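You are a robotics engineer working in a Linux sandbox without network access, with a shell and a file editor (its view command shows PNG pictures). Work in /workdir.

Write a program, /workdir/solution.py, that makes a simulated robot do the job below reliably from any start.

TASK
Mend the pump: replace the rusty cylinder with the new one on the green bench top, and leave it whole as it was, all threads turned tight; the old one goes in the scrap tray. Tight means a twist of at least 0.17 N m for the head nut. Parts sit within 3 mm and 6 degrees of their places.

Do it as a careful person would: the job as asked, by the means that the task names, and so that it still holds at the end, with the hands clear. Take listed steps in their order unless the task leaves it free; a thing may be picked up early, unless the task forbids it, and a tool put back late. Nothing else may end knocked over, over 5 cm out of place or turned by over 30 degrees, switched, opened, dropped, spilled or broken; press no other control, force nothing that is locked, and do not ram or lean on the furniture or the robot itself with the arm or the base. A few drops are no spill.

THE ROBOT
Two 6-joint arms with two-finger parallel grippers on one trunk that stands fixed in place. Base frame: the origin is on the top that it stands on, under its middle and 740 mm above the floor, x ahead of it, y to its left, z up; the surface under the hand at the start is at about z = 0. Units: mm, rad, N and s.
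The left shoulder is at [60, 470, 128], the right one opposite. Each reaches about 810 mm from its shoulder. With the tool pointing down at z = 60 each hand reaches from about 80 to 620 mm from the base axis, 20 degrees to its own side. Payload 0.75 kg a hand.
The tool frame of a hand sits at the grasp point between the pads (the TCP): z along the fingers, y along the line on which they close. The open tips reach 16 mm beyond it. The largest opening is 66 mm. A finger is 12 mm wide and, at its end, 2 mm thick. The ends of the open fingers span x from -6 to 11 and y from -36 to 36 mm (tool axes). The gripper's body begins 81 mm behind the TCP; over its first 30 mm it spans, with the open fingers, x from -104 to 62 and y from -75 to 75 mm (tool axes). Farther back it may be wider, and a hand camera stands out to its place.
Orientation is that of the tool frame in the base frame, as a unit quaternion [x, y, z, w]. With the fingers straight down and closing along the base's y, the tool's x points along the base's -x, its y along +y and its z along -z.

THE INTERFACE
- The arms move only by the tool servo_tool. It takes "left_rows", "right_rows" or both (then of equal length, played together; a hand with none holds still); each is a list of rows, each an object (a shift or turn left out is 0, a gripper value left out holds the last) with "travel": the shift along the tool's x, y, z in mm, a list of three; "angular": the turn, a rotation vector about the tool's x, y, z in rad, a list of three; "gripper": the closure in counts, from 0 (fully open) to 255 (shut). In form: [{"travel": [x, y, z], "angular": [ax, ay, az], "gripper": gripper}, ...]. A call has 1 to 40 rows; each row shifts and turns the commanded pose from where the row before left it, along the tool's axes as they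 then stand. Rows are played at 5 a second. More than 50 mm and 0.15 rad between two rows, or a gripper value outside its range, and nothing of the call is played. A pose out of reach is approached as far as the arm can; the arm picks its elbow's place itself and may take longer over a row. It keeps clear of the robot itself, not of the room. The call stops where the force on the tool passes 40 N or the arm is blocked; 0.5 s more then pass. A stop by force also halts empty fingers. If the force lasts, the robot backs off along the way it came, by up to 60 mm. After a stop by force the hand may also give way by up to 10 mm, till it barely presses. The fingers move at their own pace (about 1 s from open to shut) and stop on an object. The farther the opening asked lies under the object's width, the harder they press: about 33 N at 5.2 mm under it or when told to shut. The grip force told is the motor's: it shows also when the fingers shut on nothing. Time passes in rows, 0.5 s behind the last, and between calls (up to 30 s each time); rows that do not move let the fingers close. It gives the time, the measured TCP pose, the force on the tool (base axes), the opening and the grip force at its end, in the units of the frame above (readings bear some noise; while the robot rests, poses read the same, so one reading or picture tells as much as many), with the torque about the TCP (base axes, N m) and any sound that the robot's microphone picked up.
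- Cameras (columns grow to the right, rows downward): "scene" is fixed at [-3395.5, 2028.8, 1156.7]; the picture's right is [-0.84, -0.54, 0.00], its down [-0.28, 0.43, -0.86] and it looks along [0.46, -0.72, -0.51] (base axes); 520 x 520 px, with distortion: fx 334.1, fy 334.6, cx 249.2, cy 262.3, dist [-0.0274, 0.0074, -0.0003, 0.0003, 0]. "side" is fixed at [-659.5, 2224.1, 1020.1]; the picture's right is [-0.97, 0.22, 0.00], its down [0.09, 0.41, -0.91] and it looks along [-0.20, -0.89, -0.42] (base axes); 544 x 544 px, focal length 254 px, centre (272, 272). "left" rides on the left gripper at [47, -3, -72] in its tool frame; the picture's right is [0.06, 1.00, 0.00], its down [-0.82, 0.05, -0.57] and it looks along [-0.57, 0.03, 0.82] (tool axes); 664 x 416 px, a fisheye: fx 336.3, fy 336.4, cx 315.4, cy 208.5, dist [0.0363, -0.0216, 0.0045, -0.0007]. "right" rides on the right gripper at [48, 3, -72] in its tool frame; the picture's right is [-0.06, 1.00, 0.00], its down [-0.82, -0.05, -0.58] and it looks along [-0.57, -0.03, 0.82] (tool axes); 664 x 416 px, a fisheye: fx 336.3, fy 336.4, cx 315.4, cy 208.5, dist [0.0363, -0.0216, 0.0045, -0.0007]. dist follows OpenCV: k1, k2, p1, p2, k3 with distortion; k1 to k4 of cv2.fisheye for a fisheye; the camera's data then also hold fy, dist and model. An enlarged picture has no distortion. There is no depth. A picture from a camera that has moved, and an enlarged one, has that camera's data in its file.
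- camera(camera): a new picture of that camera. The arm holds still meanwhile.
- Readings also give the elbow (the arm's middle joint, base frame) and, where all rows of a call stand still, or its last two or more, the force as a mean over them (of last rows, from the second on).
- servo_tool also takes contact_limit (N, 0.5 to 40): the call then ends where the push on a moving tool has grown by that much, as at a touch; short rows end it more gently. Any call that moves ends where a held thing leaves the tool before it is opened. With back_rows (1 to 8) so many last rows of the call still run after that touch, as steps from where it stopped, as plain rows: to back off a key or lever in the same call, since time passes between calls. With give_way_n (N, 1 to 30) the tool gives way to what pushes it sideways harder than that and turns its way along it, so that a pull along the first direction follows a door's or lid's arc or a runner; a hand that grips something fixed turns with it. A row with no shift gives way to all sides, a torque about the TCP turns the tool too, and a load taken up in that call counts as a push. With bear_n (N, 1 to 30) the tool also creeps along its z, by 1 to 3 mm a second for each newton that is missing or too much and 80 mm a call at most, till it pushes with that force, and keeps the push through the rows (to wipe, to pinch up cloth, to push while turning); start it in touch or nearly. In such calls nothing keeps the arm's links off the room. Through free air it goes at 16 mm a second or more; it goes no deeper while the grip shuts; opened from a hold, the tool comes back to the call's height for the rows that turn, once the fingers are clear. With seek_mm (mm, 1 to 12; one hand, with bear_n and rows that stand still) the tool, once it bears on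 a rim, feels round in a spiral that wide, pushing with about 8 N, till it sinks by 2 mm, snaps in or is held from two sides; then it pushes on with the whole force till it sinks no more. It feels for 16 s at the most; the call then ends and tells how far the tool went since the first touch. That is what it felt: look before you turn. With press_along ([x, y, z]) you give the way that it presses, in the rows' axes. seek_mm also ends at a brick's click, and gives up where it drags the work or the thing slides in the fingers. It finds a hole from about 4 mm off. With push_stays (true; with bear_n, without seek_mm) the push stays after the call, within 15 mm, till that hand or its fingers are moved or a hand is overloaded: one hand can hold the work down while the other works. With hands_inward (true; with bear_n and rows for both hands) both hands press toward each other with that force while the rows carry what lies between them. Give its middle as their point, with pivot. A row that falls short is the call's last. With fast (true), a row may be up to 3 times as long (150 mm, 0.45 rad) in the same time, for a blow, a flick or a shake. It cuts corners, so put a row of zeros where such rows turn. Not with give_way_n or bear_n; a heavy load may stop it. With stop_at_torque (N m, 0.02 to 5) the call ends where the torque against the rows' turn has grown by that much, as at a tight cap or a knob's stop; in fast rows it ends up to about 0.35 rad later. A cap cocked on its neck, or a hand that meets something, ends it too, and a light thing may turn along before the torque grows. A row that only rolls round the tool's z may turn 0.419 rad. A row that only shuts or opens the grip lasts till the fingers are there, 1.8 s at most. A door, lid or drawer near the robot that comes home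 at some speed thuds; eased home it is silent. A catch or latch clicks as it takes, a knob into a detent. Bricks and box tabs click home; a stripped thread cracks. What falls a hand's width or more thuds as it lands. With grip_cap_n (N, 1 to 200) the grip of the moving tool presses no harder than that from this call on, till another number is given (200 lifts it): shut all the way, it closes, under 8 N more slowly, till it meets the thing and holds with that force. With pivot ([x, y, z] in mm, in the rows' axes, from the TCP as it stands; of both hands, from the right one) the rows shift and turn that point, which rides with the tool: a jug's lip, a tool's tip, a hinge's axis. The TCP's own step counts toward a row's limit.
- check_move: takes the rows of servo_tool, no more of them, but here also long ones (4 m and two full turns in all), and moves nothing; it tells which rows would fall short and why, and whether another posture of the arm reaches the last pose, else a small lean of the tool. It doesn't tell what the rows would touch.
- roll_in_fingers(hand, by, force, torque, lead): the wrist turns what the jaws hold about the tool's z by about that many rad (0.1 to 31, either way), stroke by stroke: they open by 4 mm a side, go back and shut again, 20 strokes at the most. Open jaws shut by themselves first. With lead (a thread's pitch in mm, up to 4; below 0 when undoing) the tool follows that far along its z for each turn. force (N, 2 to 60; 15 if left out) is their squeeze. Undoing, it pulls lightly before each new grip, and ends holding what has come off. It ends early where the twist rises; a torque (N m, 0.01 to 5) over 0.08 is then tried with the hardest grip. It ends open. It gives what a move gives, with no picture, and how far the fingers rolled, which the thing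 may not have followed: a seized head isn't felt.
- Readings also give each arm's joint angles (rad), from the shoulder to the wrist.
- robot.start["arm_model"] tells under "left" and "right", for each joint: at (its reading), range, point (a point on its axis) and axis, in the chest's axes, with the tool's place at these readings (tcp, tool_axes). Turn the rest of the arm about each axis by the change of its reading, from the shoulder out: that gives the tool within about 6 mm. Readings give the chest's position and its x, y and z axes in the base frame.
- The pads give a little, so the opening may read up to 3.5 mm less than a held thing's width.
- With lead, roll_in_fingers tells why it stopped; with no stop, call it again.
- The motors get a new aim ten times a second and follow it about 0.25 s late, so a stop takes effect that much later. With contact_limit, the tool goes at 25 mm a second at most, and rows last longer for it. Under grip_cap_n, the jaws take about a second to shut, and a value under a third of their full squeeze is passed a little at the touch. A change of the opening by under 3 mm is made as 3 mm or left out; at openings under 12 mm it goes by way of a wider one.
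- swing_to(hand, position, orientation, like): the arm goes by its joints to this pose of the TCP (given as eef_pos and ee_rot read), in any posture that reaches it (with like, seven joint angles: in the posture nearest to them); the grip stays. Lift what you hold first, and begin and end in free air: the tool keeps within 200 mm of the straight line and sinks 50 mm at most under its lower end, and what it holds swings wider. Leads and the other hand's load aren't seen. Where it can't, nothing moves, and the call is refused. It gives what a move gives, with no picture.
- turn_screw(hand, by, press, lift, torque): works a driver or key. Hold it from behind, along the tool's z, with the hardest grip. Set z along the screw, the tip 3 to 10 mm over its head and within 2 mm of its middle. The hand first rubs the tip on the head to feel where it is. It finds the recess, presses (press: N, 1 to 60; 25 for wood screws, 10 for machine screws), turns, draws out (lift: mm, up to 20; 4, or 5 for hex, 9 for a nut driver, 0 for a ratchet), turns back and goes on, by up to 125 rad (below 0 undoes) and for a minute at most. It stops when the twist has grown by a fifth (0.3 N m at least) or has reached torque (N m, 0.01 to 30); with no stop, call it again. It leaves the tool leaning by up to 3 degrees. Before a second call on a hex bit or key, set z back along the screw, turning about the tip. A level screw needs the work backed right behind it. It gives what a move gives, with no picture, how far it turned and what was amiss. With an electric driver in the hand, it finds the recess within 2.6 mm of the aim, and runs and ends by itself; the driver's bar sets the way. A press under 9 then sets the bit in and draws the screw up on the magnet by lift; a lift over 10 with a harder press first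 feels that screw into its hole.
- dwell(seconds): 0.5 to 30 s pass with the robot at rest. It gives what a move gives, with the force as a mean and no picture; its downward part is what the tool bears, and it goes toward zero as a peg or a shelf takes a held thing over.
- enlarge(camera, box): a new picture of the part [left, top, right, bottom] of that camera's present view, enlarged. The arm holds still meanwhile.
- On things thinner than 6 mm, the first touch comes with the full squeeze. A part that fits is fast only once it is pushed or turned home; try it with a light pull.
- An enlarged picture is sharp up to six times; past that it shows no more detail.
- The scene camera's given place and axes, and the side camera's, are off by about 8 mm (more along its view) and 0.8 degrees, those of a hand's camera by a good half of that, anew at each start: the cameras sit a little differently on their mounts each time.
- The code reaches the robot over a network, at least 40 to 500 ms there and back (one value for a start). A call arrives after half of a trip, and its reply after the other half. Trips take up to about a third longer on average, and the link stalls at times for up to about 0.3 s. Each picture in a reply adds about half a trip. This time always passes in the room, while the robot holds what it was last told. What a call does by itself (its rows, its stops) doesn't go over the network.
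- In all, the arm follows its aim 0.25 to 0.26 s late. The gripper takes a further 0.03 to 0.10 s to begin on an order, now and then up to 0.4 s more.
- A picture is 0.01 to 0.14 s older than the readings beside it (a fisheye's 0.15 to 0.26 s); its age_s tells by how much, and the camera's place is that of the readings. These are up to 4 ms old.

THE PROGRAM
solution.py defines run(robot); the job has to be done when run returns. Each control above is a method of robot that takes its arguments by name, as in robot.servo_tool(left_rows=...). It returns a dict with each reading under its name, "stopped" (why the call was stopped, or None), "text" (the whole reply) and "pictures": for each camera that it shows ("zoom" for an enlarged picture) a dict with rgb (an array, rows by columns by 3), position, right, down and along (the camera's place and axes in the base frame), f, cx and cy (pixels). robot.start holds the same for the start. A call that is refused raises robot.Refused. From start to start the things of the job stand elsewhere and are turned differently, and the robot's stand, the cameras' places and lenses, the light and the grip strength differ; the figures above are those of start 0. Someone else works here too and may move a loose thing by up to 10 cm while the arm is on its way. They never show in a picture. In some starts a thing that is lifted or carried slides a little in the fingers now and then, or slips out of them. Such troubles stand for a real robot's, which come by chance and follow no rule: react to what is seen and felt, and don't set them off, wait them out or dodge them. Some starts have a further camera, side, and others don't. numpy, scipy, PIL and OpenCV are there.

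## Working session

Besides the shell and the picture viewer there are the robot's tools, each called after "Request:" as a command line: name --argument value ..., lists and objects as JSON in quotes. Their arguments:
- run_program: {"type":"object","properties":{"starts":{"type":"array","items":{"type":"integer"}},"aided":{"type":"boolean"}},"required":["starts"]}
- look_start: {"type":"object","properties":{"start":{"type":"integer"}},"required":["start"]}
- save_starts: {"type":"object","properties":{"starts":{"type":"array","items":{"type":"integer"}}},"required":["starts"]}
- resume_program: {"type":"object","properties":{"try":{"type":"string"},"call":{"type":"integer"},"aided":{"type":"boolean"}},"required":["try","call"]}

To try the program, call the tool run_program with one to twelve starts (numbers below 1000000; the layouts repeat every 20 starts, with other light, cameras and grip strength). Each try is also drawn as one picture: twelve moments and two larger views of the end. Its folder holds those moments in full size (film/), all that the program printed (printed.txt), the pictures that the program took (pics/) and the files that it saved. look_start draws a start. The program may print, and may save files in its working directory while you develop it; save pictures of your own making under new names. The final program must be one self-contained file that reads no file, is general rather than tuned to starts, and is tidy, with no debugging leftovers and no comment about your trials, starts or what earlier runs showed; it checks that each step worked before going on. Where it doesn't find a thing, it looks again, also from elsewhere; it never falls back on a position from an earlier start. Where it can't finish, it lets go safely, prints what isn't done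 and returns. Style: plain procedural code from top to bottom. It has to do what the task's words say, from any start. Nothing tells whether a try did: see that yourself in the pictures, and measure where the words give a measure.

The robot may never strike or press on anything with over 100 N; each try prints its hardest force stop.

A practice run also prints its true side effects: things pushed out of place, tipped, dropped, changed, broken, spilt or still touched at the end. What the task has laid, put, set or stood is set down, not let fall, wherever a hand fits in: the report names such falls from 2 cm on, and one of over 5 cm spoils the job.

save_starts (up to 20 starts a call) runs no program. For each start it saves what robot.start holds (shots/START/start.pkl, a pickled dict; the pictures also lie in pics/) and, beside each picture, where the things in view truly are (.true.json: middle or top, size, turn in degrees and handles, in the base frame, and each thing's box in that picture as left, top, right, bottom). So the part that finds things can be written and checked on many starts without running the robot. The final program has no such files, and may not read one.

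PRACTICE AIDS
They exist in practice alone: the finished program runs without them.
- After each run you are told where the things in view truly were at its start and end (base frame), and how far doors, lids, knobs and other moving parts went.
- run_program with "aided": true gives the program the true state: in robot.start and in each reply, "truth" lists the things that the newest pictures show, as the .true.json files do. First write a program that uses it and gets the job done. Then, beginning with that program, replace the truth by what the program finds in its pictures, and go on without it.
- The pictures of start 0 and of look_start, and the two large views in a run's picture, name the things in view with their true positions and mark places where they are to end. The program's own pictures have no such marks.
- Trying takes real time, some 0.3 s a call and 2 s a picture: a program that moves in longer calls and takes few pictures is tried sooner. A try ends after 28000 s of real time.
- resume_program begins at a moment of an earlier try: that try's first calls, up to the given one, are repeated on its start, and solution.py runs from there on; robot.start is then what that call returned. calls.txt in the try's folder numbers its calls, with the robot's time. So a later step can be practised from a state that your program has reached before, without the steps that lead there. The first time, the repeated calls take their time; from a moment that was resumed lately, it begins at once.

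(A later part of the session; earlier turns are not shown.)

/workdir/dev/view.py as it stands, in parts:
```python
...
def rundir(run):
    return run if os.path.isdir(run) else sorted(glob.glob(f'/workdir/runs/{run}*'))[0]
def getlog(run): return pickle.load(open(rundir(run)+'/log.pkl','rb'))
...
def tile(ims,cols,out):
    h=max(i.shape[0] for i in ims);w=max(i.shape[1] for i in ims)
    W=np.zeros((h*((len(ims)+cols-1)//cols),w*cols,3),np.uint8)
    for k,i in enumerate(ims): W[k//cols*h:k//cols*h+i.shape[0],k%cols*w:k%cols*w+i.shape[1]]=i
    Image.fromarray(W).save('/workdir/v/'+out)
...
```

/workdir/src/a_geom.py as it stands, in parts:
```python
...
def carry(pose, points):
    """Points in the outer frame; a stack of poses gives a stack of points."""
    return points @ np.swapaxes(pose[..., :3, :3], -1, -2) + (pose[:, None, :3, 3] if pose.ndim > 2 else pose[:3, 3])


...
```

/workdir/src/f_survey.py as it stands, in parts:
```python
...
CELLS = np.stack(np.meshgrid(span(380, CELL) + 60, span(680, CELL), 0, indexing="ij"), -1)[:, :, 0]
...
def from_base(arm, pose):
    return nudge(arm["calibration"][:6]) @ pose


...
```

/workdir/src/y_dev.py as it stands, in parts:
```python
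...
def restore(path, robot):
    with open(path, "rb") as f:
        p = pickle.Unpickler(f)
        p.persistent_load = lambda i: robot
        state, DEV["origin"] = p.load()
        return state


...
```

View /workdir/v/a.png

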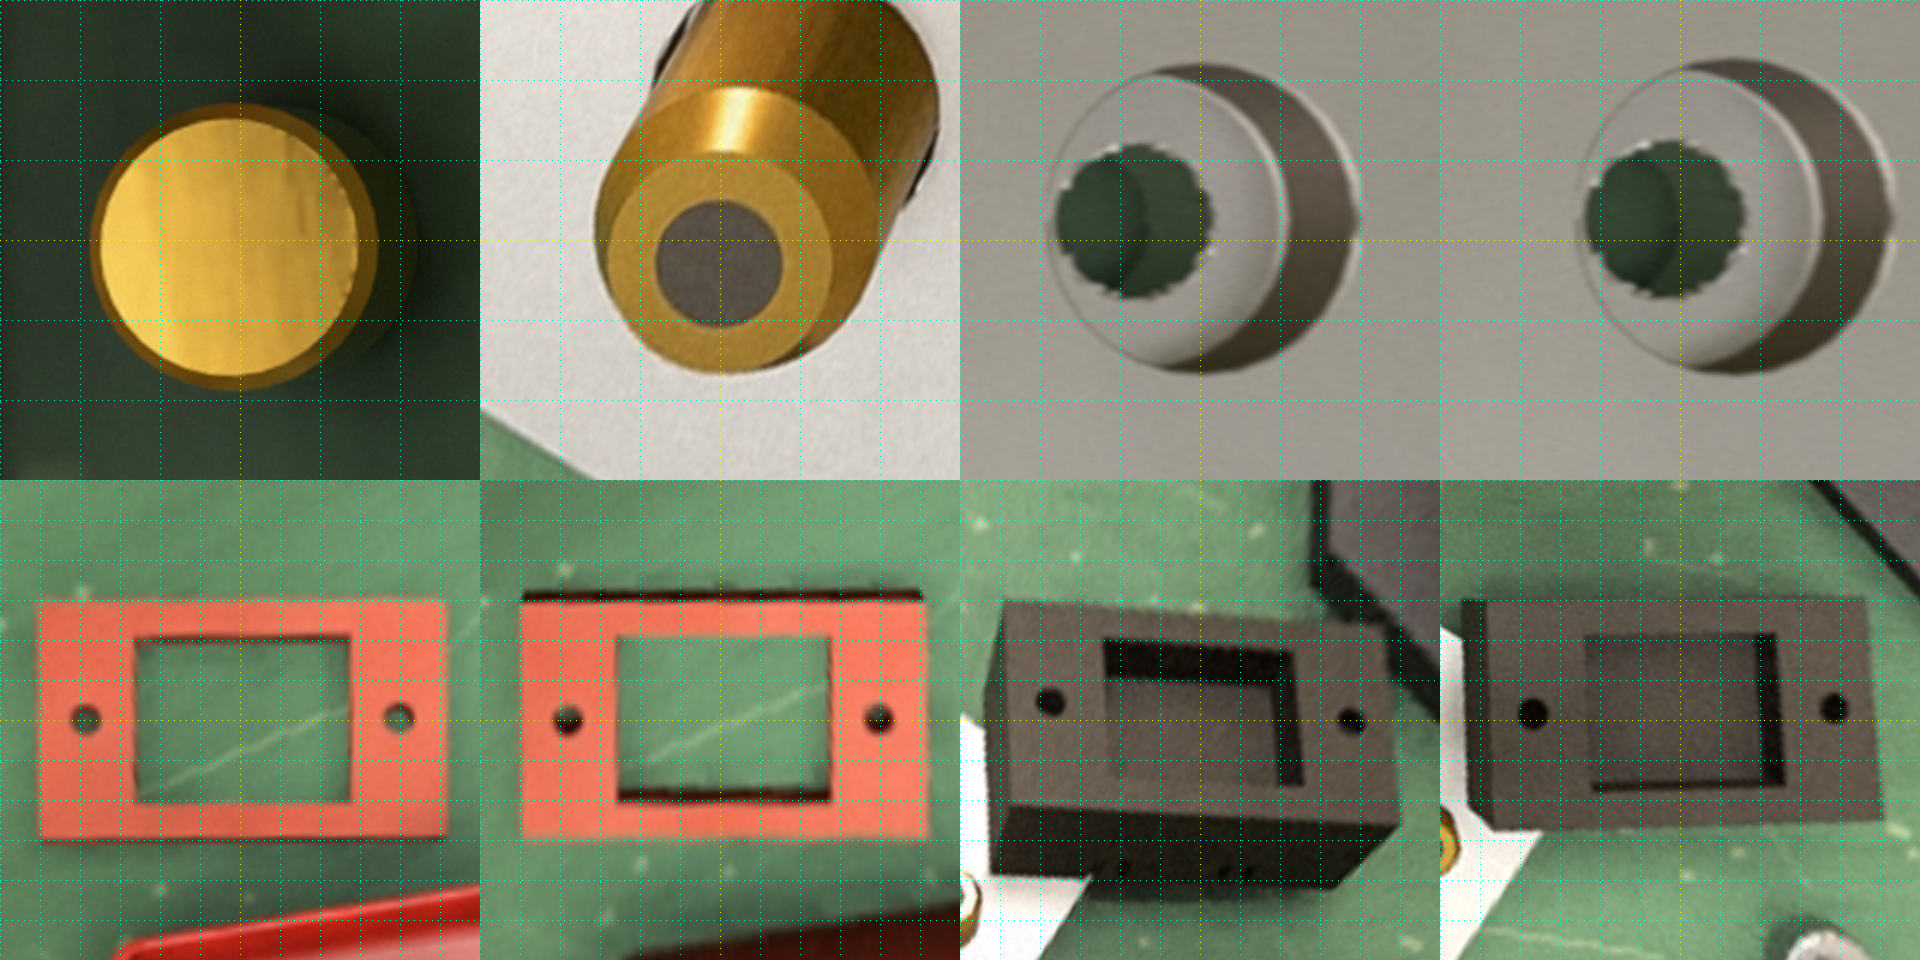

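```bash
cd /workdir && cat > dev/maps.py <<'EOF'
import sys; sys.path.insert(0,'/workdir/dev')
from view import *
ims=[]
for run in sys.argv[1:]:
    near,far=S.restore(rundir(run)+'/ck_survey.pkl',None)
    free=near['bench']['free'];im=np.dstack([near['bench']['known']*90,np.clip(free*3,0,255),(free==0)*120]).astype(np.uint8)
    im=cv2.resize(im,None,fx=2.3,fy=2.3,interpolation=cv2.INTER_NEAREST)
    def px(p): return (int((p[1]-S.CELLS[0,0,1])/5*2.3),int((p[0]-S.CELLS[0,0,0])/5*2.3))
    for s in near['scene'].values():
        for c in S.carry(s['pose'],s['corners']): cv2.circle(im,px(c),1,(0,0,0))
    for a in (near,far): cv2.circle(im,px(S.carry(S.from_base(a,np.eye(4)),a['points'][0])),5,(255,0,0),-1)
    for e in getlog(run):
        if e['kind']=='drop':
            for x in e['truth']: cv2.circle(im,px(x['centre']),4,(255,255,255),-1)
    ims.append(np.ascontiguousarray(im[::-1,::-1]))
tile(ims,3,'a.png')
EOF
python3 dev/maps.py 020 021_start40 021_start54 023_start62 023_start64 023_start66
```

```text
(no output)
```

View /workdir/v/a.png

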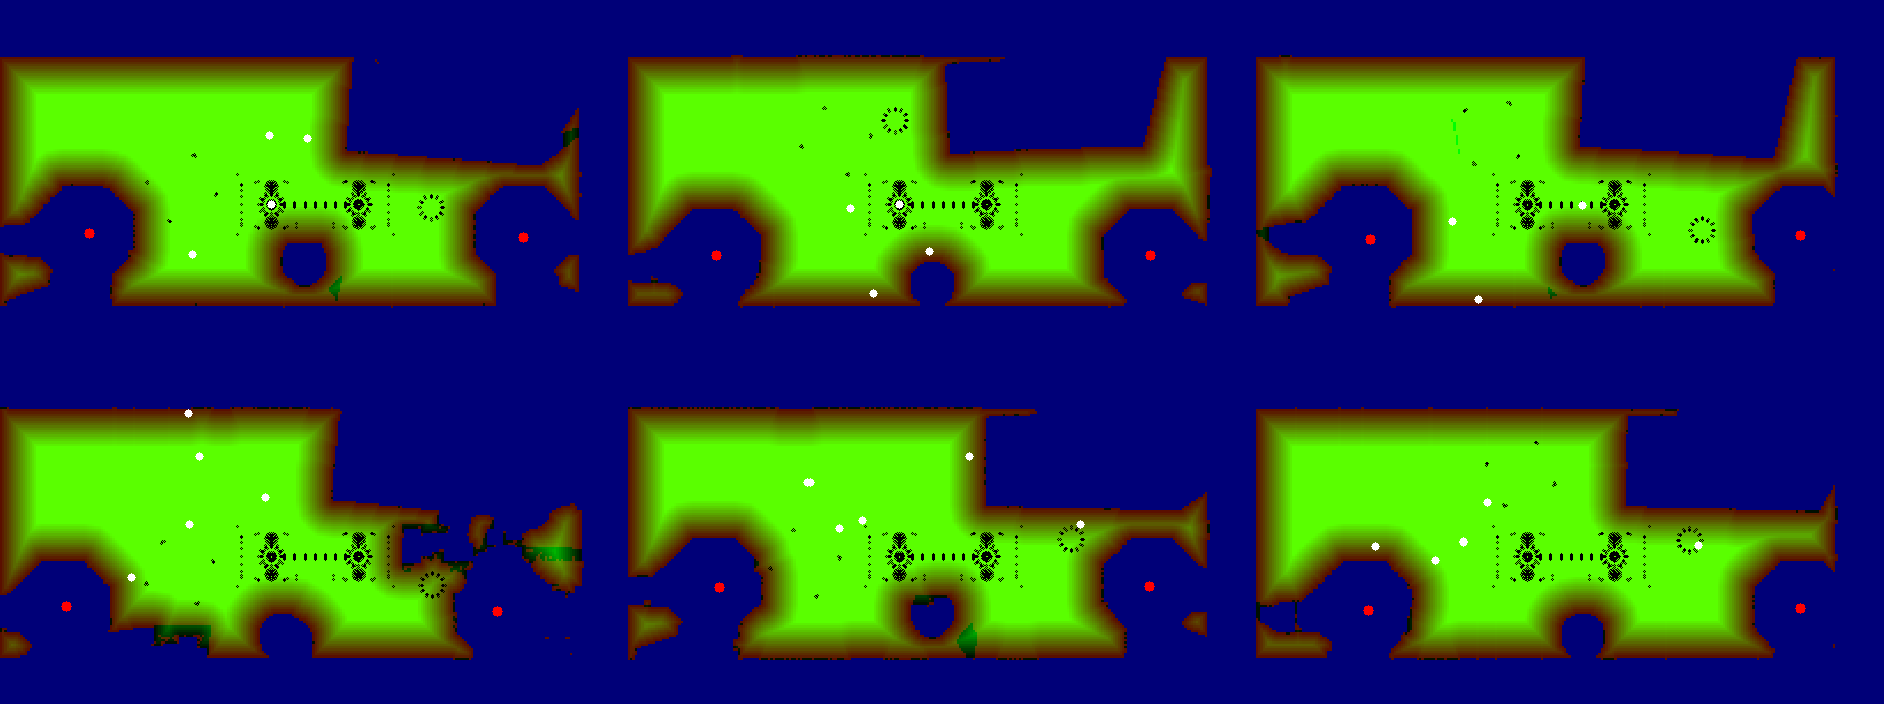

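```bash
cd /workdir; ls; wc -l src/*.py; cat build.sh; cat src/a_geom.py src/b_shapes.py
```

```text
__pycache__
build.sh
dev
last.sh
mont.py
pics
runs
shots
solution.py
src
src_v1
start0
tools_list.py
v
   85 src/a_geom.py
  194 src/b_shapes.py
  191 src/c_vision.py
  216 src/d_arm.py
  125 src/e_look.py
  221 src/f_survey.py
  199 src/g_handle.py
  289 src/h_steps.py
  124 src/y_dev.py
 1644 total
#!/bin/bash
# usage: build.sh experiment.py
cd /workdir
cat src/[a-h]_*.py "$1" src/y_dev.py > solution.py && python3 -m py_compile solution.py
"""Replace the rusty cylinder of a twin-head compressor pump with the new one.

All places are in the pump's frame: the origin is on the bench under its middle, x runs along a head's studs, y from
head to head and z up. Units are mm, rad and N. The arms' readings are only rough, so the true pose of a hand comes
from fitting the edges of the pump's known shape to the pictures of that hand's camera.
"""
import cv2
import numpy as np
from scipy.optimize import least_squares
from scipy.spatial import ConvexHull
from scipy.spatial.transform import Rotation

inv = np.linalg.inv
norm = np.linalg.norm


class Trouble(Exception):
    """The job cannot go on."""


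class Setback(Trouble):
    """A step went wrong in a way that another attempt may mend."""


# ---------------------------------------------------------------- poses

def pose_of(place=(0, 0, 0), turn=(0, 0, 0)):
    pose = np.eye(4)
    pose[:3, :3] = cv2.Rodrigues(np.array(turn, float))[0]
    pose[:3, 3] = place
    return pose


def nudge(step):
    return pose_of(step[:3], step[3:])


def shifted(pose, x=0, y=0, z=0):
    return pose_of((x, y, z)) @ pose


def stepped(pose, step):
    """The pose shifted and turned about its own origin, in the outer axes."""
    new = pose_of(turn=step[3:]) @ pose
    new[:3, 3] = pose[:3, 3] + step[:3]
    return new


def gap(start, end):
    """The step that takes one pose to the other."""
    turn = Rotation.from_matrix(end[:3, :3] @ start[:3, :3].T).as_rotvec()
    return np.r_[end[:3, 3] - start[:3, 3], turn]


def carry(pose, points):
    """Points in the outer frame; a stack of poses gives a stack of points."""
    return points @ np.swapaxes(pose[..., :3, :3], -1, -2) + (pose[:, None, :3, 3] if pose.ndim > 2 else pose[:3, 3])


def yaw_of(pose):
    return np.arctan2(-pose[0, 1], pose[1, 1])


def tilt_of(pose):
    return np.arccos(np.clip(pose[2, 2], -1, 1))


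def upright(place, yaw=0):
    return pose_of(place, (0, 0, yaw))


def hand_at(place, yaw=0, lean=0):
    """A tool that points down, with its camera looking towards yaw; a lean raises the camera's view."""
    return upright(place, yaw) @ pose_of(turn=(0, np.pi - lean, 0))


def grid(*axes):
    """All steps made of the given values of x, y, z and the three turns."""
    return np.stack(np.meshgrid(*axes, indexing="ij"), -1).reshape(-1, 6).astype(float)


def span(half, step):
    return np.arange(-half, half + step / 2, step)


# ---------------------------------------------------------------- shapes
# A thing has edges (points with tangents), rods (round bars, seen by their outline) and convex solids. Its state is
# "fixed" on the pump, "loose", "held", "lost", or "riding" on another part. Of a part are also known the width and
# the height at which the fingertips pinch it, and the turns that leave it looking the same.

HEAD_Y, STUD_X, STUD_TOP, PISTON_TOP = 95, 39, 194, 133
CYLINDER_Z, PLATE_Z, GASKET_Z, NUT_Z, PORT_TOP, PIPE_Z = 100, 150, 158, 184, 189, 224
NUT_H, THREAD, PITCH, LEG = 20, 6.3, 1.0, 48
TIP = 16
FORM = ("edges", "rods", "solids", "corners")
ROUND = np.array([upright((0, 0, 0), yaw) for yaw in np.arange(24) * np.pi / 12])
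TWOFOLD = ROUND[::12]


def line(start, end, count):
    start, end = np.array(start, float), np.array(end, float)
    points = np.linspace(start, end, count + 2)[1:-1]
    return np.c_[points, np.tile((end - start) / norm(end - start), (count, 1))]


def ring(x, y, z, radius, count):
    angle = np.arange(count) * 2 * np.pi / count
    cos, sin = np.cos(angle), np.sin(angle)
    return np.c_[x + radius * cos, y + radius * sin, z + 0 * cos, -sin, cos, 0 * cos]


def oblong(x, y, z, spacing):
    corners = [(-x, -y, z), (x, -y, z), (x, y, z), (-x, y, z)]
    return [line(a, b, int(norm(np.subtract(a, b)) / spacing)) for a, b in zip(corners, corners[1:] + corners[:1])]


def block(xs, ys, zs):
    return np.array([(x, y, z) for x in xs for y in ys for z in zs])


def post(x, y, radius, zs):
    return np.vstack([ring(x, y, z, radius, 16)[:, :3] for z in zs])


def thing(kind, pose, edges, solids, rods=(), **facts):
    planes = [np.unique(ConvexHull(points).equations.round(5), axis=0) for points in solids]
    return {"kind": kind, "pose": pose, "seat": pose, "state": "loose", "edges": np.vstack(edges), "rods": list(rods),
            "solids": planes, "corners": np.unique(np.vstack(solids), axis=0), **facts}


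def pump_body():
    edges = oblong(65.1, 170.1, 8, 6) + [ring(x, y, 8.5, 3.5, 8) for x in (-55, 55) for y in (-158, 158)]
    motor = post(0, 52, 45, (-160, 160))[:, [0, 2, 1]]
    solids = [block((-65, 65), (-170, 170), (0, 8)), motor, block((-50, -40), (-40, 40), (30, 72))]
    rods = []
    for y in (-HEAD_Y, HEAD_Y):
        edges += [ring(0, y, PISTON_TOP, 19.5, 28), ring(0, y, 128.2, 22, 28), ring(0, y, 133.3, 3.55, 12)]
        solids += [block((-48, 48), (y - 34, y + 34), (8, CYLINDER_Z)), post(0, y, 20, (116, 132))]
        for x in (-STUD_X, STUD_X):
            edges.append(ring(x, y, STUD_TOP + 0.2, 2, 16))
            solids.append(post(x, y, 2.9, (CYLINDER_Z, STUD_TOP - 0.5)))
            rods.append(((x, y, CYLINDER_Z + 3), (x, y, STUD_TOP), 2.95, 18))
    return thing("body", np.eye(4), edges, solids, rods)


def cylinder_shape(pose):
    edges = [ring(0, 0, 50, 27.55, 48), ring(0, 0, 50, 23.95, 24), ring(0, 0, 48.5, 22.45, 48)]
    profile = ((0, 22.6), (0, 27.5), (48.4, 22.6), (50.2, 24.2), (50.2, 27.5))
    wall = np.stack([ring(0, 0, z, radius, 12)[:, :3] for z, radius in profile], 1)
    solids = [np.vstack(pair) for pair in zip(wall, np.roll(wall, 1, 0))]
    return thing("cylinder", pose, edges, solids, width=54.6, pinch=30, middle=25, twins=ROUND)


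def plate_shape(pose):
    edges = oblong(50, 27.95, 8, 4) + [ring(x, 0, 8, 3.95, 16) for x in (-STUD_X, STUD_X)]
    return thing("plate", pose, edges, [block((-50, 50), (-28, 28), (0, 8))], width=55.5, pinch=3, middle=4, twins=TWOFOLD)


def valve_shape(pose):
    """The origin is that of the plate in whose pocket the valve sits."""
    edges = [ring(0, 0, 18.2, 3.95, 16)]
    return thing("valve", pose, edges, [post(0, 0, 8.5, (4, 17))], width=16.5, pinch=9, middle=10, twins=ROUND)


def gasket_shape(pose):
    solids = [block((-51.2, 51.2), (-29.2, 29.2), (-0.5, 4))]
    return thing("gasket", pose, oblong(51.15, 29.2, 0, 6), solids, width=57.9, pinch=0, middle=2, twins=TWOFOLD)


def cover_shape(pose):
    """The origin is that of the gasket on which the cover sits."""
    edges = [ring(0, 0, 31.2, 9.6, 24)]
    for side in (-1, 1):
        edges += [line((side * 50, -28, 26), (side * 50, 28, 26), 16), ring(side * STUD_X, 0, 26, 4, 16)]
        for a, b in ((-50, -22.6), (-12.6, 12.6), (22.6, 50)):
            edges.append(line((a, side * 27.95, 26), (b, side * 27.95, 26), 7))
        for x in (12.55, 15.65, 19.55, 22.65):
            edges.append(line((side * x, -28, 26), (side * x, 28, 26), 8))
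    solids = [block((-50, 50), (-28, 28), (4, 26)), post(0, 0, 9.5, (26, 31))]
    return thing("cover", pose, edges, solids, width=55.5, pinch=12, middle=15, twins=TWOFOLD)


def nut_shape(pose):
    edges = [ring(0, 0, NUT_H + 0.2, 11.55, 36), ring(0, 0, NUT_H + 0.2, 3.2, 20)]
    solids = [post(0, 0, 12.3, (10, NUT_H)), post(0, 0, 7.5, (0, 10))]
    return thing("nut", pose, edges, solids, width=22.6, pinch=5, middle=15, twins=ROUND, rough=0.4)


def pipe_shape(pose):
    """The origin is in the middle of the bar, which runs along x; the legs point down."""
    bend = 15
    rods = [((bend - HEAD_Y, 0, 0), (HEAD_Y - bend, 0, 0), 5, 36)]
    edges, solids = [], [post(0, 0, 5.1, np.linspace(-88, 88, 9))[:, [2, 0, 1]]]
    for side in (-1, 1):
        arc = [(side * (HEAD_Y - bend + bend * np.sin(a)), 0, bend * (np.cos(a) - 1)) for a in np.arange(5) * np.pi / 8]
        rods += [(start, end, 5, 2) for start, end in zip(arc, arc[1:])]
        rods.append((arc[-1], (side * HEAD_Y, 0, -LEG), 5, 12))
        edges.append(ring(side * HEAD_Y, 0, -LEG, 5, 12))
        solids.append(post(side * HEAD_Y, 0, 5.1, (-LEG - 0.5, -8)))
    return thing("pipe", pose, edges, solids, rods, width=7.7, pinch=-10, middle=0, twins=TWOFOLD)


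def tray_shape(pose):
    solids = [block((-60, 60), (-50, 50), (0, 4))]
    for side in (-1, 1):
        solids += [block((side * 56, side * 60), (-50, 50), (0, 25)), block((-60, 60), (side * 46, side * 50), (0, 25))]
    return thing("tray", pose, oblong(60, 50, 25, 5), solids, middle=12, twins=TWOFOLD)


def finger_shape(opening, pose):
    edges, solids = [], []
    for side in (-1, 1):
        flip = np.array([1, side, 1])
        out = np.array([0, opening / 2, 0])
        for a, b, count in (((7, -0.1, TIP), (0.5, -0.1, TIP), 8), ((-1.17, -0.1, TIP), (-23.1, 6.07, -45), 30),
                            ((8.65, 2, TIP), (16, 17.53, -20), 16)):
            edges.append(line((a + out) * flip, (b + out) * flip, count))
        blade = [(9.7, -0.8, 17), (-2.2, -0.8, 17), (9.7, 3, 17), (-2.2, 3, 17),
                 (22.5, 5.4, -45), (-24.5, 5.4, -45), (22.5, 30, -45), (-24.5, 30, -45)]
        solids.append((blade + out) * flip)
        solids.append(block((-25, 33), (side * (opening / 2 + 4.5), side * (opening / 2 + 45)), (-80, -42)))
    return thing("fingers", pose, edges, solids)


def stack(base, rider):
    """Make one shape of a part and the one that rides on it; a grip on the lower one lifts both."""
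    base["bare"], base["rider"], rider["state"] = {key: base[key] for key in FORM}, rider, "riding"
    for key in FORM:
        base[key] = base[key] + rider[key] if isinstance(base[key], list) else np.vstack([base[key], rider[key]])


def lose(shape):
    """Note that a thing is no longer where it was thought to be, nor its rider sure to be on it."""
    shape["state"] = "lost"
    if "bare" in shape:
        shape.update(shape.pop("bare"))
        shape["rider"].update(state="lost", pose=shape["pose"])


def whole_pump():
    scene = {"body": pump_body(), "pipe": pipe_shape(upright((0, 0, PIPE_Z), np.pi / 2))}
    for side in (-1, 1):
        for shape, x, z in ((cylinder_shape, 0, CYLINDER_Z), (plate_shape, 0, PLATE_Z), (valve_shape, 0, PLATE_Z),
                            (gasket_shape, 0, GASKET_Z), (cover_shape, 0, GASKET_Z)):
            part = shape(upright((x, side * HEAD_Y, z)))
            scene[part["kind"], side] = part
        for end in (-1, 1):
            scene["nut", side, end] = {**nut_shape(upright((end * STUD_X, side * HEAD_Y, NUT_Z))), "screwed": True}
    for shape in scene.values():
        shape["state"] = "fixed"
    for side in (-1, 1):
        stack(scene["plate", side], scene["valve", side])
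        stack(scene["gasket", side], scene["cover", side])
    return scene


def present(scene, *but):
    """The things whose places are known."""
    return [shape for shape in scene.values()
            if shape["state"] in ("fixed", "loose") and not any(shape is other for other in but)]


def lowest(shape, pose=None):
    return carry(shape["pose"] if pose is None else pose, shape["corners"])[..., 2].min(-1)


def gap_to(shape, points):
    """About how far points lie outside a thing."""
    local = carry(inv(shape["pose"]), points)
    gaps = np.maximum(shape["corners"].min(0) - local, local - shape["corners"].max(0)).max(-1)
    near = gaps < 40
    gaps[near] = np.min([(local[near] @ planes[:, :3].T + planes[:, 3]).max(-1) for planes in shape["solids"]], 0)
    return gaps


def middle_of(shape, pose=None):
    return carry(shape["pose"] if pose is None else pose, np.array([0, 0, shape["middle"]]))
```

```bash
cd /workdir; cat src/c_vision.py src/e_look.py
```

```text
# ---------------------------------------------------------------- seeing

def project(picture, points):
    """Pixels of points that are given in the camera's axes."""
    x, y, z = np.moveaxis(points, -1, 0)
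    if picture.get("model") == "fisheye":
        radius = np.hypot(x, y) + 1e-9
        angle = np.arctan2(radius, z)
        scale = angle * np.polyval([*picture["dist"][::-1], 1], np.minimum(angle, 1.6) ** 2) / radius
    else:
        scale = 1 / np.maximum(z, 1e-3)
    return np.stack([picture["cx"] + picture["f"] * scale * x,
                     picture["cy"] + picture.get("fy", picture["f"]) * scale * y], -1)


def in_view(picture, pixels):
    height, width = picture["rgb"].shape[:2]
    return (pixels > 3).all(-1) & (pixels[..., 0] < width - 4) & (pixels[..., 1] < height - 4)


def sample(image, pixels):
    flat = np.clip(pixels, -9, 9999).astype(np.float32).reshape(len(pixels), -1, 2)
    values = cv2.remap(image, flat[..., 0], flat[..., 1], cv2.INTER_CUBIC, borderMode=cv2.BORDER_REPLICATE)
    return values.reshape(*pixels.shape[:-1], -1)


def hidden(points, eye, things):
    """Which points have a solid between them and the eye."""
    covered = np.zeros(len(points), bool)
    for other in things:
        back = inv(other["pose"])
        local = carry(back, points)
        towards = carry(back, eye) - local
        for planes in other["solids"]:
            room = -0.3 - planes[:, 3] - local @ planes[:, :3].T
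            rate = towards @ planes[:, :3].T
            rate[np.abs(rate) < 1e-9] = 1e-9
            reach = room / rate
            covered |= np.where(rate < 0, reach, 0).max(1) < np.where(rate > 0, reach, 1).min(1).clip(max=1)
    return covered


def carry_edges(pose, edges):
    return np.c_[carry(pose, edges[:, :3]), edges[:, 3:] @ pose[:3, :3].T]


def outline(shape, eye):
    """A thing's edges and the outlines of its rods, as points and tangents in the outer frame."""
    parts = [shape["edges"]]
    eye = carry(inv(shape["pose"]), eye)
    for start, end, radius, count in shape["rods"]:
        axis = line(start, end, count)
        across = np.cross(axis[0, 3:], eye - start)
        towards = np.cross(across, axis[0, 3:])
        near = min(radius / norm(across), 1)
        for side in (-1, 1):
            offset = radius * (near * towards + side * np.sqrt(1 - near ** 2) * across) / norm(across)
            parts.append(axis + np.r_[offset, 0, 0, 0])
    return carry_edges(shape["pose"], np.vstack(parts))


def visible_edges(picture, shapes, screens):
    eye = picture["eye"][:3, 3]
    edges = np.vstack([outline(shape, eye) for shape in shapes])
    edges = edges[in_view(picture, project(picture, carry(inv(picture["eye"]), edges[:, :3])))]
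    return edges[~hidden(edges[:, :3], eye, screens)]


def edge_pixels(picture, points, tangents):
    pixels = project(picture, points)
    along = project(picture, points + 0.1 * tangents) - pixels
    return pixels, along / (norm(along, axis=-1, keepdims=True) + 1e-9)


def nearest_edges(picture, pixels, along, reach):
    """How far across each expected edge the picture has one, and whether it has."""
    if "smooth" not in picture:
        picture["smooth"] = cv2.GaussianBlur(picture["rgb"].astype(np.float32), (0, 0), 0.6)
    across = along @ [[0, 1], [-1, 0]]
    steps = span(reach + 1.5, 0.5)
    probes = pixels[:, None] + steps[:, None] * across[:, None]
    profile = sum(sample(picture["smooth"], probes + k * along[:, None]) for k in (-1.5, 0, 1.5)) / 3
    slope = norm(profile[:, 2:] - profile[:, :-2], axis=2) / np.sqrt(3)
    before, peak, after, steps = slope[:, :-2], slope[:, 1:-1], slope[:, 2:], steps[2:-2]
    merit = np.sqrt(peak) * np.exp(-0.5 * (steps / (0.6 * reach)) ** 2)
    merit *= (peak >= before) & (peak > after) & (peak > 3.5)
    best = np.arange(len(pixels)), merit.argmax(1)
    fine = 0.25 * (before - after)[best] / np.minimum((before - 2 * peak + after)[best], -1e-6)
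    return across, steps[best[1]] + fine, merit[best] > 0


def edge_misses(picture, edges, pivot, step, reach):
    """For edges in the pivot's axes: how far off they show after a step, whether they show, and what a step does."""
    to_camera = inv(picture["eye"]) @ pivot
    view = to_camera @ nudge(step)
    pixels, along = edge_pixels(picture, carry(view, edges[:, :3]), edges[:, 3:] @ view[:3, :3].T)
    across, miss, found = nearest_edges(picture, pixels, along, reach)
    probes = project(picture, carry(np.array([to_camera @ nudge(step + d) for d in np.eye(6) * 1e-4]), edges[:, :3]))
    return miss, found & in_view(picture, pixels), ((probes - pixels) * across).sum(2).T / 1e-4


def fit(pictures, shapes, screens, pivot, doubt, start=np.zeros(6), reaches=(5, 4, 3, 2, 2)):
    """Move shapes as one until their edges lie on those of the pictures.

    The step is taken in the pivot's axes, and doubt is how large each of its six parts is expected to be. Gives the
    motion, and the share and number of edge points that then agree.
    """
    step = np.array(start, float)
    motion = pivot @ nudge(step) @ inv(pivot)
    moved = [{**shape, "pose": motion @ shape["pose"]} for shape in shapes]
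    views = []
    for picture in pictures:
        others = [other for other in (*screens, *picture["hand"]) if not any(other is shape for shape in shapes)]
        edges = visible_edges(picture, moved, others + (moved if screens else []))
        if len(edges) >= 8:
            views.append((picture, carry_edges(inv(motion @ pivot), edges)))
    if not views:
        return {"motion": motion, "share": 0.0, "count": 0}
    weights = np.diag(1 / np.square(doubt))
    for reach in reaches:
        miss, found, slopes = map(np.concatenate, zip(*(edge_misses(*view, pivot, step, reach) for view in views)))
        change, rough = np.zeros(6), shapes[0].get("rough", 0) * norm(slopes[:, :3], axis=1)
        for _ in range(4):
            trust = found / (1 + (miss - slopes @ change) ** 2 / (reach ** 2 / 16 + rough ** 2)) / (0.64 + rough ** 2)
            change = np.linalg.solve(slopes.T * trust @ slopes + weights,
                                     slopes.T * trust @ miss - weights @ (step - start))
        step += change
        agree = found & (np.abs(miss - slopes @ change) < np.hypot(0.8, rough))
    return {"motion": pivot @ nudge(step) @ inv(pivot), "share": agree.mean(), "count": agree.sum()}


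def edge_directions(picture, blur):
    """For each pixel the doubled angle of its edge, as a vector that is the longer the clearer the edge."""
    if ("directions", blur) not in picture:
        image = cv2.GaussianBlur(picture["rgb"].astype(np.float32), (0, 0), 0.8)
        right, down = cv2.Sobel(image, -1, 1, 0) / 8, cv2.Sobel(image, -1, 0, 1) / 8
        doubled = np.dstack([(down ** 2 - right ** 2).mean(2), (-2 * right * down).mean(2)])
        doubled /= norm(doubled, axis=2, keepdims=True) + 25
        picture["directions", blur] = cv2.GaussianBlur(doubled, (0, 0), blur) * picture["open"][..., None]
    return picture["directions", blur]


def likely_steps(picture, edges, pivot, steps, count, blur=1.5):
    """Of many steps in the pivot's axes, the few distinct ones that lay the edges best on the picture's."""
    points, tangents = np.hsplit(carry_edges(inv(pivot), edges), 2)
    to_camera = inv(picture["eye"]) @ pivot
    directions = edge_directions(picture, blur)
    scores, marks = [], []
    for part in np.array_split(steps, 1 + len(steps) * len(edges) // 300000):
        turns = (to_camera[:3, :3] @ Rotation.from_rotvec(part[:, 3:]).as_matrix()).transpose(0, 2, 1)
        pixels, along = edge_pixels(picture, points @ turns + carry(to_camera, part[:, :3])[:, None], tangents @ turns)
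        seen = in_view(picture, pixels)
        column, row = np.moveaxis(np.rint(pixels * seen[..., None]).astype(int), -1, 0)
        x, y = np.moveaxis(along, -1, 0)
        found = directions[row, column]
        scores.append((seen * (found[..., 0] * (x * x - y * y) + found[..., 1] * 2 * x * y)).sum(1))
        marks.append(pixels[:, ::max(1, len(edges) // 5)])
    scores, marks, best = np.concatenate(scores), np.concatenate(marks), []
    for _ in range(count):
        index = scores.argmax()
        best.append(steps[index])
        scores[norm(marks - marks[index], axis=2).max(1) < 4 * blur] = -np.inf
    return best


def search(pictures, shapes, screens, pivot, doubt, steps, count=3, blur=1.5):
    """The best fit that starts from one of the steps that are most likely in the first picture."""
    edges = visible_edges(pictures[0], shapes, [*screens, *pictures[0]["hand"], *(shapes if screens else [])])
    starts = likely_steps(pictures[0], edges, pivot, steps, count, blur) if len(edges) else steps[:1] * 0
    return max((fit(pictures, shapes, screens, pivot, doubt, start) for start in starts), key=lambda f: f["count"])


def open_pixels(picture, opening, mount):
    """Which pixels the fingers leave free."""
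    height, width = picture["rgb"].shape[:2]
    column, row = np.meshgrid(np.arange(0, width, 4) + 1.5, np.arange(0, height, 4) + 1.5)
    rays = pixel_rays(picture, np.c_[column.ravel(), row.ravel()])
    covered = hidden(rays * 200, np.zeros(3), [finger_shape(opening, inv(mount))]).reshape(column.shape)
    return cv2.resize((~covered).astype(np.uint8), (width, height), interpolation=cv2.INTER_NEAREST)


def pixel_rays(picture, pixels):
    flat = (pixels - [picture["cx"], picture["cy"]]) / [picture["f"], picture.get("fy", picture["f"])]
    radius = norm(flat, axis=-1, keepdims=True) + 1e-9
    angle = np.arctan(radius)
    if picture.get("model") == "fisheye":
        for _ in range(8):
            angle = radius / np.polyval([*picture["dist"][::-1], 1], angle ** 2)
    return np.concatenate([np.sin(angle) * flat / radius, np.cos(angle)], -1)


# ---------------------------------------------------------------- looking

HAND_DOUBT = np.array([1.2, 1.2, 1.2, 0.005, 0.005, 0.005])


def snapshot(arm):
    """A new picture, with the camera's pose as the readings give it and with what the hand holds."""
    picture = arm["robot"].camera(camera=arm["name"])["pictures"][arm["name"]]
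    picture["open"] = open_pixels(picture, arm["opening"], arm["mount"])
    DEV["arm"] = arm  # DEV
    place_eye(arm, picture)
    return picture


def place_eye(arm, picture):
    tool = tool_pose(arm)
    picture["eye"] = tool @ arm["mount"]
    picture["hand"] = [finger_shape(arm["opening"], tool)]
    if arm["load"]:
        arm["load"]["pose"] = tool @ arm["grip"]
        picture["hand"].append(arm["load"])


def find_mount(arm, picture):
    """Correct the camera's place on the hand by where it sees the open fingers."""
    picture = {**picture, "eye": arm["mount"], "hand": [], "open": np.ones(picture["rgb"].shape[:2])}
    fingers = finger_shape(arm["opening"], np.eye(4))
    steps = grid(span(10, 1), span(10, 1), span(10, 1), 0, 0, 0)
    found = search([picture], [fingers], [], arm["mount"], [5, 5, 5, 0.008, 0.008, 0.008], steps, blur=2)
    if found["share"] > 0.7:
        arm["mount"] = inv(found["motion"]) @ arm["mount"]
    return found["share"] > 0.7


def landmarks(scene):
    return [shape for shape in scene.values() if shape["state"] == "fixed"]


def look(arm, wide=False):
    """A new picture; where it shows enough of the pump, that tells the hand's true pose."""
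    picture = snapshot(arm)
    marks, screens, eye = landmarks(arm["scene"]), present(arm["scene"]), picture["eye"]
    if wide:
        steps = grid(0, 0, 0, span(0.1, 0.007), span(0.1, 0.007), span(0.075, 0.025))
        eye = inv(search([picture], marks, screens, eye, HAND_DOUBT * 10, steps, 5, 2)["motion"]) @ eye
    found = fit([{**picture, "eye": eye}], marks, screens, eye, HAND_DOUBT * (4 if wide else 1))
    if found["share"] < 0.7 and not wide:
        steps = grid(span(6, 2), span(6, 2), 0, span(0.03, 0.006), span(0.03, 0.006), 0)
        other = search([picture], marks, screens, eye, HAND_DOUBT * 2, steps)
        found = other if other["count"] > 1.15 * found["count"] else found
    before = tool_pose(arm)  # DEV
    if found["share"] > 0.6 and found["count"] > 50:
        calibrate(arm, inv(found["motion"]) @ eye @ inv(arm["mount"]))
        place_eye(arm, picture)
    trace("locate", arm, picture, f"{found['share']:.2f} {found['count']} {mm(gap(before, tool_pose(arm)))}")  # DEV
    return picture


def find_pump(arm, picture):
    """Search the whole picture for the pump and tie the arm's frame to it."""
    marks, above = landmarks(arm["scene"]), np.array([0, 0, 1e4])
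    tops = np.vstack([outline(shape, above) for shape in marks])
    tops = tops[(tops[:, 2] > NUT_Z - 1) & ~hidden(tops[:, :3], above, marks)][::3]
    steps = grid(span(140, 4) + 190, span(200, 4), 0, 0, 0, span(0.18, 0.06))
    tilts = grid(0, 0, span(12, 6), span(0.1, 0.02), span(0.1, 0.02), span(0.03, 0.03))
    head, tries = pose_of((0, arm["side"] * HEAD_Y, NUT_Z)), []
    for step in likely_steps(picture, tops, np.eye(4), steps, 6, 2.5):
        eye = inv(nudge(step)) @ picture["eye"]
        view = {**picture, "eye": eye, "hand": [finger_shape(arm["opening"], eye @ inv(arm["mount"]))]}
        view["eye"] = inv(search([view], marks, marks, head, HAND_DOUBT * 10, tilts, 3, 2.5)["motion"]) @ eye
        found = fit([view], marks, marks, head, HAND_DOUBT * 10)
        tries.append({**found, "eye": inv(found["motion"]) @ view["eye"]})
    best = max(tries, key=lambda found: found["count"])
    trace("find pump", arm, {**picture, "eye": best["eye"]}, f"{best['share']:.2f} {best['count']}")  # DEV
    if best["share"] < 0.6 or best["count"] < 150:
        return False
    calibrate(arm, best["eye"] @ inv(arm["mount"]))
    return True


def agrees(found):
    return found["share"] > 0.55 and found["count"] >= 20


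def spot(pictures, scene, shape):
    """Fit a thing that lies near where it is thought to be, and keep its pose if the pictures bear it out."""
    tilt = 0.004 if tilt_of(shape["pose"]) < 0.03 else 0.04
    found = search(pictures, [shape], present(scene), pose_of(shape["pose"][:3, 3]), [3, 3, 1.5, tilt, tilt, 0.03],
                   grid(span(6, 1), span(6, 1), 0, 0, 0, 0))
    before = shape["pose"]  # DEV
    if agrees(found):
        shape["pose"] = found["motion"] @ shape["pose"]
    trace("spot", DEV["arm"], pictures[-1], f"{found['share']:.2f} {found['count']} {shape['kind']} {mm(gap(before, shape['pose']))} at {shape['pose'][:3, 3].round(1)}")  # DEV
    return agrees(found)


def confirm(arm, shape):
    """Look whether a thing is where it is thought to be."""
    if not spot([look(arm)], arm["scene"], shape):
        lose(shape)
        raise Setback(f"the {shape['kind']} is not where it was")


def check_grip(arm, pictures=None):
    """Fit the held part in pictures of either hand, and note how it lies in the fingers."""
    pictures = pictures or [look(arm)]
    load, tool = arm["load"], tool_pose(arm)
    load["pose"] = tool @ arm["grip"]
    tips = tool @ pose_of((0, 0, TIP))
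    doubt = [2, 0.7, 1.5, 0.06 if load["kind"] == "pipe" else 0.01, 0.015 if load["kind"] == "nut" else 0.04, 0.01]
    doubt = np.multiply(doubt, len(pictures))
    screens = [*present(arm["scene"]), finger_shape(arm["opening"], tool)]
    found = fit(pictures, [load], screens, tips, doubt)
    if found["share"] < 0.8:
        steps = grid(span(12, 1), 0, span(10, 1), 0, span(0.3, 0.05), 0)
        other = search(pictures, [load], screens, tips, doubt, steps, 5)
        found = other if other["count"] > 1.15 * found["count"] else found
    before = arm["grip"]  # DEV
    if agrees(found):
        load["pose"] = found["motion"] @ load["pose"]
        arm["grip"] = inv(tool) @ load["pose"]
    trace("grip", DEV["arm"], pictures[-1], f"{found['share']:.2f} {found['count']} {load['kind']} {mm(gap(before, arm['grip']))} at {load['pose'][:3, 3].round(1)} {np.degrees(tilt_of(load['pose'])):.1f}", [load])  # DEV
    truth(pictures[-1], load)  # DEV
```

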